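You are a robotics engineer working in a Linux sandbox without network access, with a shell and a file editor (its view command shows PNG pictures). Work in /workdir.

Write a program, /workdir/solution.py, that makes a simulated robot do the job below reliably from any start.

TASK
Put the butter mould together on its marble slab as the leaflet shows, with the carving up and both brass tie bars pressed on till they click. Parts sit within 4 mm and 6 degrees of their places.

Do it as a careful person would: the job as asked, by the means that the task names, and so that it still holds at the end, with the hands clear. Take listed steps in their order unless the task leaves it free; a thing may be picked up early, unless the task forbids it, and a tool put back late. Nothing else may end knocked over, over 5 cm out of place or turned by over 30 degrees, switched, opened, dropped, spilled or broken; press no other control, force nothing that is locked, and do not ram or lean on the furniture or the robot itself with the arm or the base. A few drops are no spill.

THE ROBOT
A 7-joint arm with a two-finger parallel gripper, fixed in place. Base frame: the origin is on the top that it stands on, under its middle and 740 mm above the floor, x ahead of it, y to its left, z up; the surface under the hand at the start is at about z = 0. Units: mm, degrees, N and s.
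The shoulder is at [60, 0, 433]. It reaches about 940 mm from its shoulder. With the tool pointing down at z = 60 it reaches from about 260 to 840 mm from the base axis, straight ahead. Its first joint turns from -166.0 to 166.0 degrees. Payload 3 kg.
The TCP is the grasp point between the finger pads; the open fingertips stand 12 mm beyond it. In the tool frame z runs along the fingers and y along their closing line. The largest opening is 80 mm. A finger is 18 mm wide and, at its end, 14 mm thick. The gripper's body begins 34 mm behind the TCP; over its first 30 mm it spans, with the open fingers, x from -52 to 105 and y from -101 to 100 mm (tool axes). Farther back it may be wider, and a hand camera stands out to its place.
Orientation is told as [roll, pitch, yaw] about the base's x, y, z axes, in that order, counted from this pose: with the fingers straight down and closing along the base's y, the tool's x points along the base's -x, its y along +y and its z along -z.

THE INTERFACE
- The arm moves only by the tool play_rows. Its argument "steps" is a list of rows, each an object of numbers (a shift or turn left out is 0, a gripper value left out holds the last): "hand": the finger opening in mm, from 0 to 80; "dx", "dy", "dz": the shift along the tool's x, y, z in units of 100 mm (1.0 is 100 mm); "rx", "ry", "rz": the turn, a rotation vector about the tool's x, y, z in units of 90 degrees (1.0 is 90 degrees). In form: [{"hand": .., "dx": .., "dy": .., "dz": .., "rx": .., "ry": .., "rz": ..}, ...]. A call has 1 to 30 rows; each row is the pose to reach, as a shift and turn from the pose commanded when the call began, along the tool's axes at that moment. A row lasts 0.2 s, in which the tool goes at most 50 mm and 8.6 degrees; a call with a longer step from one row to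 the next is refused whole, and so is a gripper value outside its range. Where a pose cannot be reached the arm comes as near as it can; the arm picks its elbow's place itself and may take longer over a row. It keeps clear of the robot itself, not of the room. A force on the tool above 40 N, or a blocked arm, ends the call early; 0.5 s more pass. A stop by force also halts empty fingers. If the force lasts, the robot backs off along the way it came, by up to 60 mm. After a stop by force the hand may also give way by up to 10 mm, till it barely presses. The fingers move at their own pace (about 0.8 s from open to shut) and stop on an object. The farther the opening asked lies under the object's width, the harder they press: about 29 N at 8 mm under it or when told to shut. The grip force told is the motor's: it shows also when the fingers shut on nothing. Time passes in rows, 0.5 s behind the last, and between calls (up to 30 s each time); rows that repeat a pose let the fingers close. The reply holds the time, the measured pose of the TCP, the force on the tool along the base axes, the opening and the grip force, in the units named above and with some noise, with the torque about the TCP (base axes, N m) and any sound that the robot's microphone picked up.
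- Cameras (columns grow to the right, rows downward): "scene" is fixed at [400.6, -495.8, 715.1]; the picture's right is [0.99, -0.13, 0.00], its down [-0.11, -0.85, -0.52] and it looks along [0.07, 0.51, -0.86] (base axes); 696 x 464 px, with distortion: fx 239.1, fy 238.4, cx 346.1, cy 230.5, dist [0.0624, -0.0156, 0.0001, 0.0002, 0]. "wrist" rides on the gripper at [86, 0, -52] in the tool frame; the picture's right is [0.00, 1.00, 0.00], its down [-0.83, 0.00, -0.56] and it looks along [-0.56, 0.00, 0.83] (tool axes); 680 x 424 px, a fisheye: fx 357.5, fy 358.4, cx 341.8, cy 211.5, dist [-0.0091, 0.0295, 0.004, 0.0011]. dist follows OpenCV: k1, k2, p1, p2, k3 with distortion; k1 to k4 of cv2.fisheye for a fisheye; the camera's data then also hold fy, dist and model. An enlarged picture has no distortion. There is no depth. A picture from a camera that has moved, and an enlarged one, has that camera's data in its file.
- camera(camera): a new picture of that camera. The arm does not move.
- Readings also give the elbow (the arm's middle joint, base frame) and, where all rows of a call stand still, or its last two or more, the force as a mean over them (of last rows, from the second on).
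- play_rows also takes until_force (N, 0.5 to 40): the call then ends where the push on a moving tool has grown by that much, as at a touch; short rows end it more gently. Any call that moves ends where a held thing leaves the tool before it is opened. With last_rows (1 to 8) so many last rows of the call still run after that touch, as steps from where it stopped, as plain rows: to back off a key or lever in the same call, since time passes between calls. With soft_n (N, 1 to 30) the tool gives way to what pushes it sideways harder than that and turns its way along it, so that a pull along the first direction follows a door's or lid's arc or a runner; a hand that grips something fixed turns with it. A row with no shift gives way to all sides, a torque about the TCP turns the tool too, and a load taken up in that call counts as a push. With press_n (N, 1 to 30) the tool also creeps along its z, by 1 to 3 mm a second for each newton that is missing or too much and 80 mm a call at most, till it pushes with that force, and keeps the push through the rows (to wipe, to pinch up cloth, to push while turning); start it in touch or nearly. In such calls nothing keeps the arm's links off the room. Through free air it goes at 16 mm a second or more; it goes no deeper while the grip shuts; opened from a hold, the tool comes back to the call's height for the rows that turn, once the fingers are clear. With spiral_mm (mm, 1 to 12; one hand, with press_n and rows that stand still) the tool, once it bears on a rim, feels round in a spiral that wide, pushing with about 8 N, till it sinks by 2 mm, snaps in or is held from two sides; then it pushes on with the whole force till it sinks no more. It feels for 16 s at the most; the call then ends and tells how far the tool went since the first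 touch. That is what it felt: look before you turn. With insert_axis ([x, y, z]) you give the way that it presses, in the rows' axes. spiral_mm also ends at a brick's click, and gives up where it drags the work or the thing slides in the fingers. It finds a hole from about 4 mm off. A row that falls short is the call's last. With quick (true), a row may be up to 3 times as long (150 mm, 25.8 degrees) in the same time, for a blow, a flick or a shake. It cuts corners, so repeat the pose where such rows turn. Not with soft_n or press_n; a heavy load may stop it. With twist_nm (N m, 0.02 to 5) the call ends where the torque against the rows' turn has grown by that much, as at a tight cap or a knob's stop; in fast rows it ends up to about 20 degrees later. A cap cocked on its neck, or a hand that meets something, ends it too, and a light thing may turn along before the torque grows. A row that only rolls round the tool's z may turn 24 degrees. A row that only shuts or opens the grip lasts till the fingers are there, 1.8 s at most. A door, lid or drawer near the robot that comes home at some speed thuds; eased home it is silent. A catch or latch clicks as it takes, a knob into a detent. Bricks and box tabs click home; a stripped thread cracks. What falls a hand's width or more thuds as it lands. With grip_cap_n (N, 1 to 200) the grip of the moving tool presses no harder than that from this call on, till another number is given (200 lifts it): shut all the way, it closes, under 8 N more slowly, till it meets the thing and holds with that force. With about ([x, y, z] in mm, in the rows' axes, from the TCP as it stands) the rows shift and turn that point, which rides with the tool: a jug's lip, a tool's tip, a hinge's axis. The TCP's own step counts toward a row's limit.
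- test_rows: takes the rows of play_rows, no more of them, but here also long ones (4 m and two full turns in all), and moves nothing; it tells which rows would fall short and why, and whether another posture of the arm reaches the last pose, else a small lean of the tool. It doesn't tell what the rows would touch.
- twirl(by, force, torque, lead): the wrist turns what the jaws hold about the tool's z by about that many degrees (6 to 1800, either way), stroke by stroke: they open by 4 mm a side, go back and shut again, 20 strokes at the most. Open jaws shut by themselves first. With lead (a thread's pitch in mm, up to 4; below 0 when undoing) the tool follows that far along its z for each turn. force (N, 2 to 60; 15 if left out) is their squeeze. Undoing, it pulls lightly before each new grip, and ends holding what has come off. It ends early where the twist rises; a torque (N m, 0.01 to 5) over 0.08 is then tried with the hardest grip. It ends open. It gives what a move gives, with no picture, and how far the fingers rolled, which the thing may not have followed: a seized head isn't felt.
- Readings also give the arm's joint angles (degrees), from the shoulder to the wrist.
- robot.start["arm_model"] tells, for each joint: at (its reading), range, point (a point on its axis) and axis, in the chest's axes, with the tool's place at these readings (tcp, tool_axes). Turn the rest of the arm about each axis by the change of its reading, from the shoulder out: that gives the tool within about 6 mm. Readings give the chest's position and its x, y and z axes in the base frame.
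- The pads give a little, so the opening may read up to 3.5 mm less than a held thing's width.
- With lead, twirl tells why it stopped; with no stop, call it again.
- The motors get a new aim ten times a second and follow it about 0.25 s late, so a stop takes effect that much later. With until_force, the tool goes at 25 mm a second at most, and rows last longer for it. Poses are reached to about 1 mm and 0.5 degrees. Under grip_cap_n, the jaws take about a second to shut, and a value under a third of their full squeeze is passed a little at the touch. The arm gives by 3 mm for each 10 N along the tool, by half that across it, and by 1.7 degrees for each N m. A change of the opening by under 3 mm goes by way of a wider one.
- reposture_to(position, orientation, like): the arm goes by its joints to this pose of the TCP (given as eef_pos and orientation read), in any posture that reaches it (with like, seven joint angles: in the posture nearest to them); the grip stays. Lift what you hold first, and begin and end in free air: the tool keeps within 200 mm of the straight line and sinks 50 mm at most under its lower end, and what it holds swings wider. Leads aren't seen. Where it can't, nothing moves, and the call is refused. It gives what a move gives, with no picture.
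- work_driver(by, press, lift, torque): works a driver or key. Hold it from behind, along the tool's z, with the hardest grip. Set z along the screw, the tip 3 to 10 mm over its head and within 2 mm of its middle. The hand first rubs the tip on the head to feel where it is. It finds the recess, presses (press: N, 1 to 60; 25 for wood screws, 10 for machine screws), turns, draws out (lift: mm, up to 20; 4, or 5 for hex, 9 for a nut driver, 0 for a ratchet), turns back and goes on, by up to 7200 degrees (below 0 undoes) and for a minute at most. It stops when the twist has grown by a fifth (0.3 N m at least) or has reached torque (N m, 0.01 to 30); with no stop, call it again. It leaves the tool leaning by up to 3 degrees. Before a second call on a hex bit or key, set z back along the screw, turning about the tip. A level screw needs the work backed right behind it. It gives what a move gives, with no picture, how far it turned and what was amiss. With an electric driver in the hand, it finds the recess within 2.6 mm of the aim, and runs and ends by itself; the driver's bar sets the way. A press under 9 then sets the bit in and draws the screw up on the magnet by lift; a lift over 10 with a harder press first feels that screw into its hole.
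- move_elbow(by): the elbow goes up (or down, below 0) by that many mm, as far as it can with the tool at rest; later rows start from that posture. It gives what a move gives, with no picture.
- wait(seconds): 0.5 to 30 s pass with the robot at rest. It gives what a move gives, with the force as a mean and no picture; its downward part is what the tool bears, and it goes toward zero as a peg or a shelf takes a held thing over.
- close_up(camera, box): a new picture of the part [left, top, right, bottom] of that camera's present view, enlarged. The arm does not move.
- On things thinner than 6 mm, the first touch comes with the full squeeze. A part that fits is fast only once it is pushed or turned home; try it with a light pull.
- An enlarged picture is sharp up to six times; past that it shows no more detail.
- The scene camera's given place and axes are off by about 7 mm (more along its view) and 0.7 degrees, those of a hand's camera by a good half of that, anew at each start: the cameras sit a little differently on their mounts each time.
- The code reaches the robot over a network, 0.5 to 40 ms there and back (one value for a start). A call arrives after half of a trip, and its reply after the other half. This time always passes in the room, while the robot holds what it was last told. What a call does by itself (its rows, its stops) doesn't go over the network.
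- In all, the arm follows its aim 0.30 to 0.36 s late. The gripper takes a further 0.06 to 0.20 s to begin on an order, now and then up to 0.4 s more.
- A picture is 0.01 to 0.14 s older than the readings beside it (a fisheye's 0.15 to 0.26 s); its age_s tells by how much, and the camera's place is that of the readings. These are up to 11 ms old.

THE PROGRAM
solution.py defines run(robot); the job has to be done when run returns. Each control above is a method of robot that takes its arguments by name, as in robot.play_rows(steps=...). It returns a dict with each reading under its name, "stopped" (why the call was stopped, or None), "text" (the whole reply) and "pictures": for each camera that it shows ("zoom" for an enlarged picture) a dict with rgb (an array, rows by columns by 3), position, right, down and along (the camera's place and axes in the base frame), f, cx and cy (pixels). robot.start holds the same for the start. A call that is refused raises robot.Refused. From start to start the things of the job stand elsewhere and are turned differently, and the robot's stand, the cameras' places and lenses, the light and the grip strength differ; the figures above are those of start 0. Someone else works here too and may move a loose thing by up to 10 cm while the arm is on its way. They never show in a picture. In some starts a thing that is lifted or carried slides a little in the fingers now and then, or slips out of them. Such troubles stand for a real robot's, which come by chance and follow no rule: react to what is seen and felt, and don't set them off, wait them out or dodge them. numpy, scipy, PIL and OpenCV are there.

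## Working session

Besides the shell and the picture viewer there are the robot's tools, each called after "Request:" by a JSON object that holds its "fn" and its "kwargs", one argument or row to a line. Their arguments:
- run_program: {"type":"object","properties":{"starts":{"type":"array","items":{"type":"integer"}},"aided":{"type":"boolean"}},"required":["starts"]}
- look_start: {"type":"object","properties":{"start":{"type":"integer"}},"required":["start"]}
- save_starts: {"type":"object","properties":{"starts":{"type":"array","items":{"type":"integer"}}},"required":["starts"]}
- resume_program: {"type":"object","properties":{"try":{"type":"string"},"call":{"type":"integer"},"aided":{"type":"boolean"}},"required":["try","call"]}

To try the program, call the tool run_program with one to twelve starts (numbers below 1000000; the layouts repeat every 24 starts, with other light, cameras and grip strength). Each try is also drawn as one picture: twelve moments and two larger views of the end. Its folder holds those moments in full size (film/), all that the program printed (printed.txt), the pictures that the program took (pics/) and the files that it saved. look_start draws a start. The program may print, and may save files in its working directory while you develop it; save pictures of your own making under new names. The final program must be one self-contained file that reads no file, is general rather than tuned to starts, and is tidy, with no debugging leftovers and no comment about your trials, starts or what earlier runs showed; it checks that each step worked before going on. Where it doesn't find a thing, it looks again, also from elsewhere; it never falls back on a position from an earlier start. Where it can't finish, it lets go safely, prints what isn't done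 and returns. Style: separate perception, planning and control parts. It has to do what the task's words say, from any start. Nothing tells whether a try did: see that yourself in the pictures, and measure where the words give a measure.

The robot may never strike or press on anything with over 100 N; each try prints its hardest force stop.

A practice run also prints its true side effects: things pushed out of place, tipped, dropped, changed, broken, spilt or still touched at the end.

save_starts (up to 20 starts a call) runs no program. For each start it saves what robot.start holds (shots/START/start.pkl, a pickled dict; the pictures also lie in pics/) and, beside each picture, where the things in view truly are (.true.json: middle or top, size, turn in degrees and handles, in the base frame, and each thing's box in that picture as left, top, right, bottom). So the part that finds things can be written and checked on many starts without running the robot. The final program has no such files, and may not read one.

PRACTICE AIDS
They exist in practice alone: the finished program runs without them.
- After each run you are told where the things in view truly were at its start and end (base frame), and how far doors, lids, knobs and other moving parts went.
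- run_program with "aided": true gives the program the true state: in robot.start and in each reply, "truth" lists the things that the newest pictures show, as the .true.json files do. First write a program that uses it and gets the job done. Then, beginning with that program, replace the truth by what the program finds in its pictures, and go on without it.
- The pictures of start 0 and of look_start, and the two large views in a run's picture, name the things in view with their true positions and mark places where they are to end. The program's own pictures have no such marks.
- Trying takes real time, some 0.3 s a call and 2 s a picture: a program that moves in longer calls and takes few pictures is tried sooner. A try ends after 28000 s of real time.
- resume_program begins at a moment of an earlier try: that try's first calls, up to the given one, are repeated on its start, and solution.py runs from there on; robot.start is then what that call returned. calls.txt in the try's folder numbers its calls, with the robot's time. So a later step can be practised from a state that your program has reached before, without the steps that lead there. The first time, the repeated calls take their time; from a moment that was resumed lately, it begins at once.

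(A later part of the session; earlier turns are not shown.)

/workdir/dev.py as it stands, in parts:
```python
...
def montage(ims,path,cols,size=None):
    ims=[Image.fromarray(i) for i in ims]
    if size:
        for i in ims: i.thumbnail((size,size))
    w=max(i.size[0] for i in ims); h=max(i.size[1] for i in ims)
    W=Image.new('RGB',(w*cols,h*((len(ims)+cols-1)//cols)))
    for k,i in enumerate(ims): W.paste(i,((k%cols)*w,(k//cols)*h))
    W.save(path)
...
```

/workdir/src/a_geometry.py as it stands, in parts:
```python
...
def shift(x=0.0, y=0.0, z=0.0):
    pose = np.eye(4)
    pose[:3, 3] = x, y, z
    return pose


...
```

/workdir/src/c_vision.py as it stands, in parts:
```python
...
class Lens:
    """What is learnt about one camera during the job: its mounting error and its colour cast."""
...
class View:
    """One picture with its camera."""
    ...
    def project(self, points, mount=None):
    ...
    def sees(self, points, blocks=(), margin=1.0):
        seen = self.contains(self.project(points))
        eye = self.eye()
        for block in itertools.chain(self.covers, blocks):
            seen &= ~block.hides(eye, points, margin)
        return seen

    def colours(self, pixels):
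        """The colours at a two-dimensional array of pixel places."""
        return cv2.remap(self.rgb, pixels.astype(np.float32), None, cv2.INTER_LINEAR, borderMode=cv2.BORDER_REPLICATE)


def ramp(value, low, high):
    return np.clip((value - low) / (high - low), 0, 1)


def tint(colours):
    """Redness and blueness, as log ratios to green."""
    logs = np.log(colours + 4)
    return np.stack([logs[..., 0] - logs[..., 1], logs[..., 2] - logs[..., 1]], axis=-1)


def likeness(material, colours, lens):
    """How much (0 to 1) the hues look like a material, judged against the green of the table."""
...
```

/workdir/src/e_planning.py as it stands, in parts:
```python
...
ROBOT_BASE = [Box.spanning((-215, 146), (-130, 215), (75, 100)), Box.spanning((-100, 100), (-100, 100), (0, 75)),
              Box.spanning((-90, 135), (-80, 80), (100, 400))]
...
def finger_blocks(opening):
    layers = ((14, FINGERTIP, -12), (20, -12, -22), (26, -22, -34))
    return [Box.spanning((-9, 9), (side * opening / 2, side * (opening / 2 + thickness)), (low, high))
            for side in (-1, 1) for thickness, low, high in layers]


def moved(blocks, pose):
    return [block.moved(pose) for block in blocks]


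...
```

```bash
cd /workdir; d=$(ls -d runs/*_start9 | tail -1); grep -n "" $d/printed.txt | cut -c1-200 | sed -n '1,2p;48,200p' | grep -v "^[0-9]*:\(truth\|chest\|elbow\|joint\|orient\|down\|grip\|lift\|carried\|up\|  6\|  3\)"
```

```text
1:['marble slab', 'carved plate', 'side board', 'end board', 'side board', 'end board', 'butter press', 'tie bar', 'tie bar'] 3
2:cal [-0.9 -1.1 -5.  -0.3  0.2  0.3] 0.8364807134610398 [-0.2  1.3] -0.751116043754763
49:fit 0.7994351316194838 160 0.3076390076123075 [-0.7  1.1] -0.35962399426279035
53:held 0.2983691519376143 107 0.9153382057997405 [-2.4 -0.1  2.4] [-0.2 -4.6 -0.1]
55:held 0.6524085567368155 93 0.7630783086003133 [1.5 0.4 0.6] [-1.2 -0.2 -0.5]
56:slab 0.9795184548563295 29 1.3251732361763502 [-0.3 -0.5 -0.2] [ 0. -0.  0.]
57:above [-0.2  0.  71.1 -0.2 -0.2  0. ] pos [441.6  94.3 132.7] F [-0.4 -0.4 -1.7] op 17.8  
60:  0 [-0.1 -0.1 60.7 -0.3  0.1 -0.1] pos [441.9  94.5 122.3] F [-0.8  0.3 -0.3] op 17.8  
61:  -3 [ 0.  -0.  58.4  0.2  0.2 -0.1] pos [442.2  94.4 119.9] F [ 0.6  0.6 -0.9] op 17.8  
62:  -6 [ 0.4  0.1 54.7  0.2 -0.4  0.1] pos [442.1  94.5 116.4] F [-0.3  0.6 -0.4] op 17.8  
63: push [ 0.3 -0.2 35.3  0.1 -0.5  0.1] pos [442.1  94.2  97. ] F [2.  1.8 0.7] op 17.8  
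64: push [ 0.3 -0.1 15.2  0.1 -0.4  0.2] pos [442.1  94.4  76.9] F [3.2 2.  1.1] op 17.8  
65: push [ 0.3 -0.1  0.6  0.1 -0.4  0.2] pos [442.1  94.4  62.3] F [ 1.8 -0.8  1. ] op 17.8 stopped in row 13: the force o 
66:rest [ 0.3 -0.1  0.7  0.1 -0.4  0.2] pos [442.1  94.4  62.4] F [1.8 1.4 0. ] op 17.8  
67:open pos [441.4  94.1  62.4] F [ 0.5  0.3 -0.4] op 27.7  
69:[([380.0, 144.0, 50.0], -137.0, 0, [24.0, 76.0]), ([433.0, 87.0, 50.0], 44.0, 0, [24.0, 76.0])] [433.6  88.   24. ]
70:===== end board
72:fit 0.7016433140413394 82 0.4459308820214133 [-0.5  1.2] -0.724809200602408
76:held 0.5396747402412573 58 1.643877004134793 [-7.2  0.1 -3.1] [-0.9 -2.8  0.5]
78:held 0.6431428994597684 58 1.6619682027126261 [-1.4  0.3 -2.6] [-0.6 -1.7 -0.4]
79:slab 0.7074599546163319 230 0.2697349101253119 [-0.7  0.4  0.7] [ 0.   0.  -0.1]
80:above [ 0.7 -1.4 62.   0.1 -0.1  0.3] pos [364.6  71.6 128.5] F [ 0.3 -0.1 -0.7] op 9.7  
83:  0 [ 0.5 -1.7 51.7  0.   0.3  0.1] pos [364.5  71.4 118.2] F [-0.5  0.5 -0.5] op 9.7  
84:  -3 [ 0.4 -0.5 49.6  0.   0.2  0.1] pos [365.3  72.3 116.1] F [ 0.3  1.  -0.6] op 9.7  
85:  -6 [ 0.5 -1.7 45.6 -0.1 -0.1  0.1] pos [364.4  71.6 112.1] F [-1.6  2.5  0.6] op 9.7  
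86: push [ 0.2 -1.9 26.1 -0.1 -0.2  0.1] pos [364.   71.8  92.6] F [-2.2  3.6  2. ] op 9.7  
87: push [-0.5 -1.8  6.4 -0.2 -0.4  0.1] pos [363.5  72.5  72.9] F [-2.4  4.   2.1] op 9.7  
88: push [-0.3 -1.6 -2.3 -0.1 -0.7  0.1] pos [363.6  72.6  64.2] F [-4.6  4.5  9.7] op 9.7  
89: push [-0.  -1.5 -2.5 -0.1 -0.9  0.1] pos [363.8  72.6  64. ] F [-5.1  4.2 13.4] op 9.7  
90:rest [ 0.1 -1.3 -2.7 -0.1 -0.9  0.1] pos [364.   72.6  63.8] F [-5.3  3.6 12.6] op 9.7  
91:open pos [364.1  72.7  63.7] F [-0.5  0.3  0.2] op 20.4  
93:[([365.0, 73.0, 50.0], -136.0, 0, [24.0, 76.0]), ([631.0, 145.0, 32.0], -115.0, 0, [6.0, 58.0])] [363.9  75.5  24. ]
94:===== end board
96:fit 0.6594889649898276 82 0.4609237925457364 [0.6 1.8] -0.40438835418783015
100:held 0.5914255934115407 58 1.5268644731648888 [-7.5  0.  -2.7] [-0.8 -2.9  0.6]
102:held 0.9333559918877726 52 1.3700255818036982 [0.3 0.2 0.2] [-0.1 -0.5 -0.6]
103:slab 0.7182418091340974 230 0.267825722698447 [ 0.5 -0.7 -0.3] [ 0.  -0.   0.1]
104:above [ 0.7 -1.6 61.7 -0.1  0.1 -0.1] pos [449.7 155.9 125.3] F [-0.1  1.4  0.8] op 9.3  
107:  0 [ 0.3 -1.5 51.1  0.4  0.1 -0.1] pos [449.3 156.  114.7] F [ 0.5 -0.8  0.6] op 9.3  
108:  -3 [ 0.6 -1.8 50.   0.  -0.3  0.3] pos [449.3 156.  113.6] F [-1.1  0.4 -0.7] op 9.3  
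109:  -6 [ 0.9 -1.6 45.9 -0.  -0.3 -0.1] pos [449.6 155.9 109.5] F [ 0.  -0.3 -0.1] op 9.3  
110: push [ 0.6 -1.2 25.4  0.1 -0.3 -0.1] pos [449.7 156.3  89. ] F [-0.2  1.7 -0.6] op 9.3  
111: push [ 0.4 -1.1  5.8  0.1 -0.3 -0.1] pos [449.6 156.6  69.4] F [-0.5 -0.5 -0.3] op 9.3  
112: push [ 0.6 -0.9  0.4  0.1 -0.3 -0.1] pos [449.9 156.6  64. ] F [-0.1  0.6  0.7] op 9.3 stopped in row 7: the force on 
113:rest [ 0.6 -0.9  0.4 -0.  -0.3 -0.1] pos [449.9 156.6  64. ] F [ 0.2 -0.   0.7] op 9.3  
114:open pos [449.2 156.1  63.8] F [-0.1  0.1  0. ] op 19.6  
116:[([364.0, 73.0, 50.0], -136.0, 0, [24.0, 76.0]), ([450.0, 156.0, 50.0], -136.0, 0, [24.0, 76.0])] [450.4 157.9  24. ]
117:===== tie bar
119:fit 0.9561110142559254 70 0.3469635175675443 [-0.8  1. ] 0.039899036170425006
123:held 0.9569760810889537 42 2.5856173682418944 [ 0.1 -0.6  0.2] [ 0.5  1.2 -0.5]
124:refused it found no way there; nothing moved [ -4.5  28.9 -28.8 173.6 -11.7 -18.6 -72.2] [array([  9.1,   0.1,  -2.7, 170.7, -66.9,   8.5, -60.5])]
125:refused it found no way there; nothing moved [  9.1  25.2 -50.4 173.7 -41.8 -14.1 -50.4] [array([  9.1,   0.1,  -2.7, 170.7, -66.9,   8.5, -60.5])]
126:refused it found no way there; nothing moved [  9.3  25.1 -50.6 173.8 -41.6 -14.1 -50.5] [array([  9.1,   0.1,  -2.7, 170.7, -66.9,   8.5, -60.5])]
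128:held 0.9465160918948158 43 2.513193640232761 [ 0.3 -1.   0.2] [ 1.   1.2 -0.5]
129:slab 0.20281966441896968 15 1.916754432345669 [ 1.6  1.1 -0.3] [-0.  0.  0.]
130:above [  97.4 -260.2   19.9    1.7    0.3  -80.9] pos [ 245.2 -167.4  112.6] F [-0.4 -0.1 -1.5] op 15.9  out of reach, approached as far as the arm can: row 1 (row 1: the arm would meet the robot'
133:  0 [  97.4 -260.2   19.9    1.7    0.3  -80.9] pos [ 245.2 -167.4  112.6] F [ 0.6  0.6 -1.7] op 15.9  out of reach, approached as far as the arm can: row 2 (row 2: the arm would meet the robot's 
134:  -3 [  97.3 -260.3   19.8    1.7    0.3  -80.9] pos [ 245.1 -167.4  112.5] F [-0.9  0.3 -1.7] op 15.9  out of reach, approached as far as the arm can: row 3 (row 3: the arm would meet the robot's
135:  -6 [  97.4 -260.2   19.9    1.7    0.3  -80.9] pos [ 245.2 -167.4  112.6] F [ 0.7  0.3 -3.2] op 15.9  out of reach, approached as far as the arm can: row 2 (row 2: the arm would meet the robot's
136: push [  96.9 -260.3    0.3    1.7    0.3  -80.9] pos [ 244.8 -167.1   93. ] F [ 0.2  0.8 -2.3] op 15.9  
137: push [  96.9 -260.2   -4.7    1.6    0.2  -80.9] pos [ 244.9 -167.    88. ] F [ 0.   0.2 -2.9] op 15.9  
138: push [  96.9 -260.2   -4.8    1.7    0.3  -80.9] pos [ 244.9 -167.    87.9] F [ 1.   0.2 -2.4] op 15.9  
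139: push [  97.  -260.1   -4.2    1.7    0.3  -80.9] pos [ 245.  -167.    88.5] F [-0.3 -0.8 -1.9] op 15.9  
140:rest [  97.  -260.1   -4.3    1.7    0.3  -80.9] pos [ 245.  -167.    88.4] F [ 0.2 -0.  -2. ] op 15.9  
141:open pos [ 244.9 -167.    88.4] F [ 0.1  0.  -0.2] op 26.0  
143:press 83.9 pos [ 244.5 -167.   111.9] F [ 0.1 -0.3  0.3] op 0.2  out of reach, approached as far as the arm can: row 4 (row 4: the arm would meet the robot's body; short by 4.0 mm and 1.0 degrees)
144:rest pos [ 244.5 -167.   111.9] F [-0.2  0.1 -0. ] op 0.2  
145:[([230.0, -187.0, 8.0], 143.0, 0, [0.0, 16.0]), ([89.0, -252.0, 8.0], 39.0, 0, [0.0, 16.0])] [351.8  63.4  76. ]
146:===== tie bar
148:fit 0.9779462496428988 74 0.30075714321389135 [-0.3  1.6] -0.4165497714762978
152:held 0.972784870516905 59 0.703833964412041 [ 0.2 -0.3  0.8] [ 0.2  0.  -0.6]
153:refused it found no way there; nothing moved [-45.4  23.2 -45.3 170.9 -57.5 -19.8  19.2] [array([-45.7,  23.3, -45.2, 171. , -57.2, -20.2,  18.9]), array([ -10.4,   21.1,  -89.4,  170.1, -113.6,  
155:held 0.9314331574860208 59 0.6979048599350924 [-2.1  0.5  0.4] [-0.5  0.2 -0.5]
156:slab 0.9742159270315525 55 1.2344652973168948 [-0.7 -0.1  0.8] [ 0.  -0.  -0.1]
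157:above [-0.3  0.2 19.3 -0.2 -0.2 -0. ] pos [454.  173.9 109.7] F [ 0.1 -0.1 -1.5] op 15.7  
160:  0 [-0.1 -0.2  8.9  0.3 -0.1 -0. ] pos [453.8 173.4  99.3] F [ 0.6  0.1 -1.7] op 15.7  
161:  -3 [-0.2 -0.2  6.8 -0.2  0.  -0. ] pos [453.8 173.5  97.3] F [-1.4  0.6 -0.4] op 15.7  
162:  -6 [-0.9  0.6  3.9 -0.2  0.  -0. ] pos [453.9 174.6  94.4] F [ 0.8  0.8 -2.2] op 15.7 stopped in row 3: the force on 
163: push [-0.7  0.7  0.7 -0.3  0.1 -0. ] pos [454.2 174.5  91.2] F [-4.4  3.7 10.3] op 15.7  heard: snap
164: push [-0.7  0.7  0.7 -0.3  0.  -0. ] pos [454.2 174.5  91.2] F [-8.7 -2.1 22.1] op 15.7  
165: push [-0.7  0.7 -0.8 -0.2 -0.1 -0. ] pos [454.1 174.5  89.6] F [0.1 0.1 0.6] op 15.7 stopped in row 4: the force on stops so far: 1, the hardest at 47 N
166:rest [-0.7  0.7 -0.8 -0.2 -0.1 -0. ] pos [454.1 174.5  89.6] F [-0.5  0.3  0.4] op 15.7  stops so far: 1, the hardest at 47 N
167:open pos [454.  174.5  89.7] F [-0.   0.1 -0.1] op 25.7  stops so far: 1, the hardest at 47 N
169:press 76.9 pos [461.1 167.1 104.9] F [-0.5 -0.2  1. ] op 0.0 stopped in row 25: the force o stops so far: 1, the hardest at 47 N
170:rest pos [460.6 167.8 104.6] F [-0.2 -0.2  0.5] op 0.0  stops so far: 1, the hardest at 47 N
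171:[([230.0, -187.0, 8.0], 143.0, 0, [0.0, 16.0]), ([462.0, 167.0, 84.0], -136.0, 0, [76.0, 92.0])] [461.3 166.8  76. ]
172:===== butter press
174:fit 0.6897852614166459 135 0.20633730137892559 [-0.6  1.1] -0.011114178764131566
178:held 0.8007273867483441 137 0.5974284707560331 [-0.3 -1.   2.6] [0.4 0.4 0.1]
180:held 0.8166075049947075 138 0.570466766328895 [-0.7 -1.   2.7] [0.2 0.4 0. ]
181:slab 0.9738444439289008 94 0.46072244697999176 [-0.8 -0.9  0.1] [-0.   0.  -0.1]
182:above [ 0.3  0.1 61.9  0.1 -0.1  0.2] pos [407.2 115.5 159.8] F [-0.3 -0.2 -1. ] op 30.5  stops so far: 1, the hardest at 47 N
185:  0 [-0.6 -0.2 52.  -0.3  0.   0.1] pos [407.8 116.  149.9] F [ 0.3  0.  -0.8] op 30.5  stops so far: 1, the hardest at 47 N
186:  -3 [-0.4 -0.3 48.4 -0.3  0.   0.1] pos [407.6 116.  146.3] F [ 0.   0.3 -0.2] op 30.5  stops so far: 1, the hardest at 47 N
187:  -6 [ 0.6  0.1 47.1  0.2 -0.1  0.1] pos [406.9 115.4 145. ] F [ 0.2  0.1 -0.9] op 30.5  stops so far: 1, the hardest at 47 N
188: push [ 0.4  0.3 26.5  0.2 -0.1  0.1] pos [407.1 115.4 124.4] F [-0.7  0.5 -1.3] op 30.5  stops so far: 1, the hardest at 47 N
189: push [ 0.1  0.2  6.7  0.2 -0.1  0.1] pos [407.3 115.6 104.6] F [-0.3  0.1  0. ] op 30.5  stops so far: 1, the hardest at 47 N
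190: push [-0.2  0.6  2.8  0.2  0.4  0.1] pos [407.5 115.3 100.7] F [-0.3 -0.5  1.1] op 30.5 stopped in row 8: the force on stops so far: 1, the hardest at 47 N
191:rest [-0.1  0.6  3.   0.2  0.   0.1] pos [407.7 115.4 100.9] F [0.1 0.3 0.7] op 30.5  stops so far: 1, the hardest at 47 N
192:open pos [407.6 115.3 100.9] F [ 0.1 -0.1  0. ] op 40.4  stops so far: 1, the hardest at 47 N
194:[([408.0, 115.0, 77.0], -137.0, 0, [40.0, 114.0])] [406.7 116.6  40. ]
```

```bash
cd /workdir && cat > dev_maps.py <<'EOF'
from dev import *
cal=pickle.load(open('cal.pkl','rb'))
out=[]
for f in sorted(cal):
    views,zooms=pickle.load(open(f,'rb')); lens=Lens(); lens.mount,lens.table_tint,_=cal[f]
    Vs=[]
    for w in views:
        tool=shift(*w['p']); tool[:3,:3]=w['R']
        Vs.append(View(w['pic'],lens,moved(finger_blocks(80),tool)+ROBOT_BASE))
    ends=[t for w in views for t in w['truth'] if 'end' in t['name']]
    c=np.array(ends[0]['centre'])
    X,Y=np.meshgrid(np.arange(-160,160,1.5)+c[0],np.arange(160,-160,-1.5)+c[1])
    P=np.dstack([X,Y,np.full_like(X,57)])
    tb=np.median(np.concatenate([v.rgb[likeness('table',v.rgb,lens)>0.9] for v in Vs]),0)
    cols=[];W=[]
    for v in Vs:
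        W.append(v.sees(P,margin=4)); cols.append(v.colours(v.project(P)))
    cols=np.array(cols); W=np.array(W,float)
    mean=(cols*W[...,None]).sum(0)/np.maximum(W.sum(0),1)[...,None]
    t=tint(cols)-lens.table_tint; br=np.log((cols.mean(-1)+4)/(tb.mean()+4))
    occ=np.where(W>0,1-likeness('table',cols,lens),1).min(0)
    dark=np.where(W>0,ramp(t[...,0]+2*t[...,1],0.1,0.4)*ramp(br,0.3,0.0)*ramp(t[...,0],0.2,0.3),0).sum(0)/np.maximum(W.sum(0),1)
    light=np.where(W>0,ramp(br,0.05,0.3)*likeness('wood',cols,lens),1).min(0)
    g=lambda a:np.repeat((a*255).clip(0,255).astype(np.uint8)[...,None],3,2)
    out+=[mean.astype(np.uint8),g(occ),g(dark),g(light)]
    print(f,tb,W.sum(0)[107,107])
montage(out,'v/maps.png',8)
EOF
python3 dev_maps.py
```

```text
runs/009_start6/survey.pkl [84.78 95.77 81.13] 6.0
runs/010_start1/survey.pkl [ 86.31 101.83  90.9 ] 4.0
runs/010_start11/survey.pkl [89.87 97.87 78.98] 3.0
runs/010_start14/survey.pkl [78.57 89.7  75.14] 5.0
runs/010_start19/survey.pkl [81.35 93.67 79.09] 5.0
runs/010_start2/survey.pkl [71.09 83.14 69.26] 1.0
runs/010_start21/survey.pkl [63.16 72.37 61.2 ] 2.0
runs/010_start3/survey.pkl [ 90.8  105.27  90.46] 2.0
```

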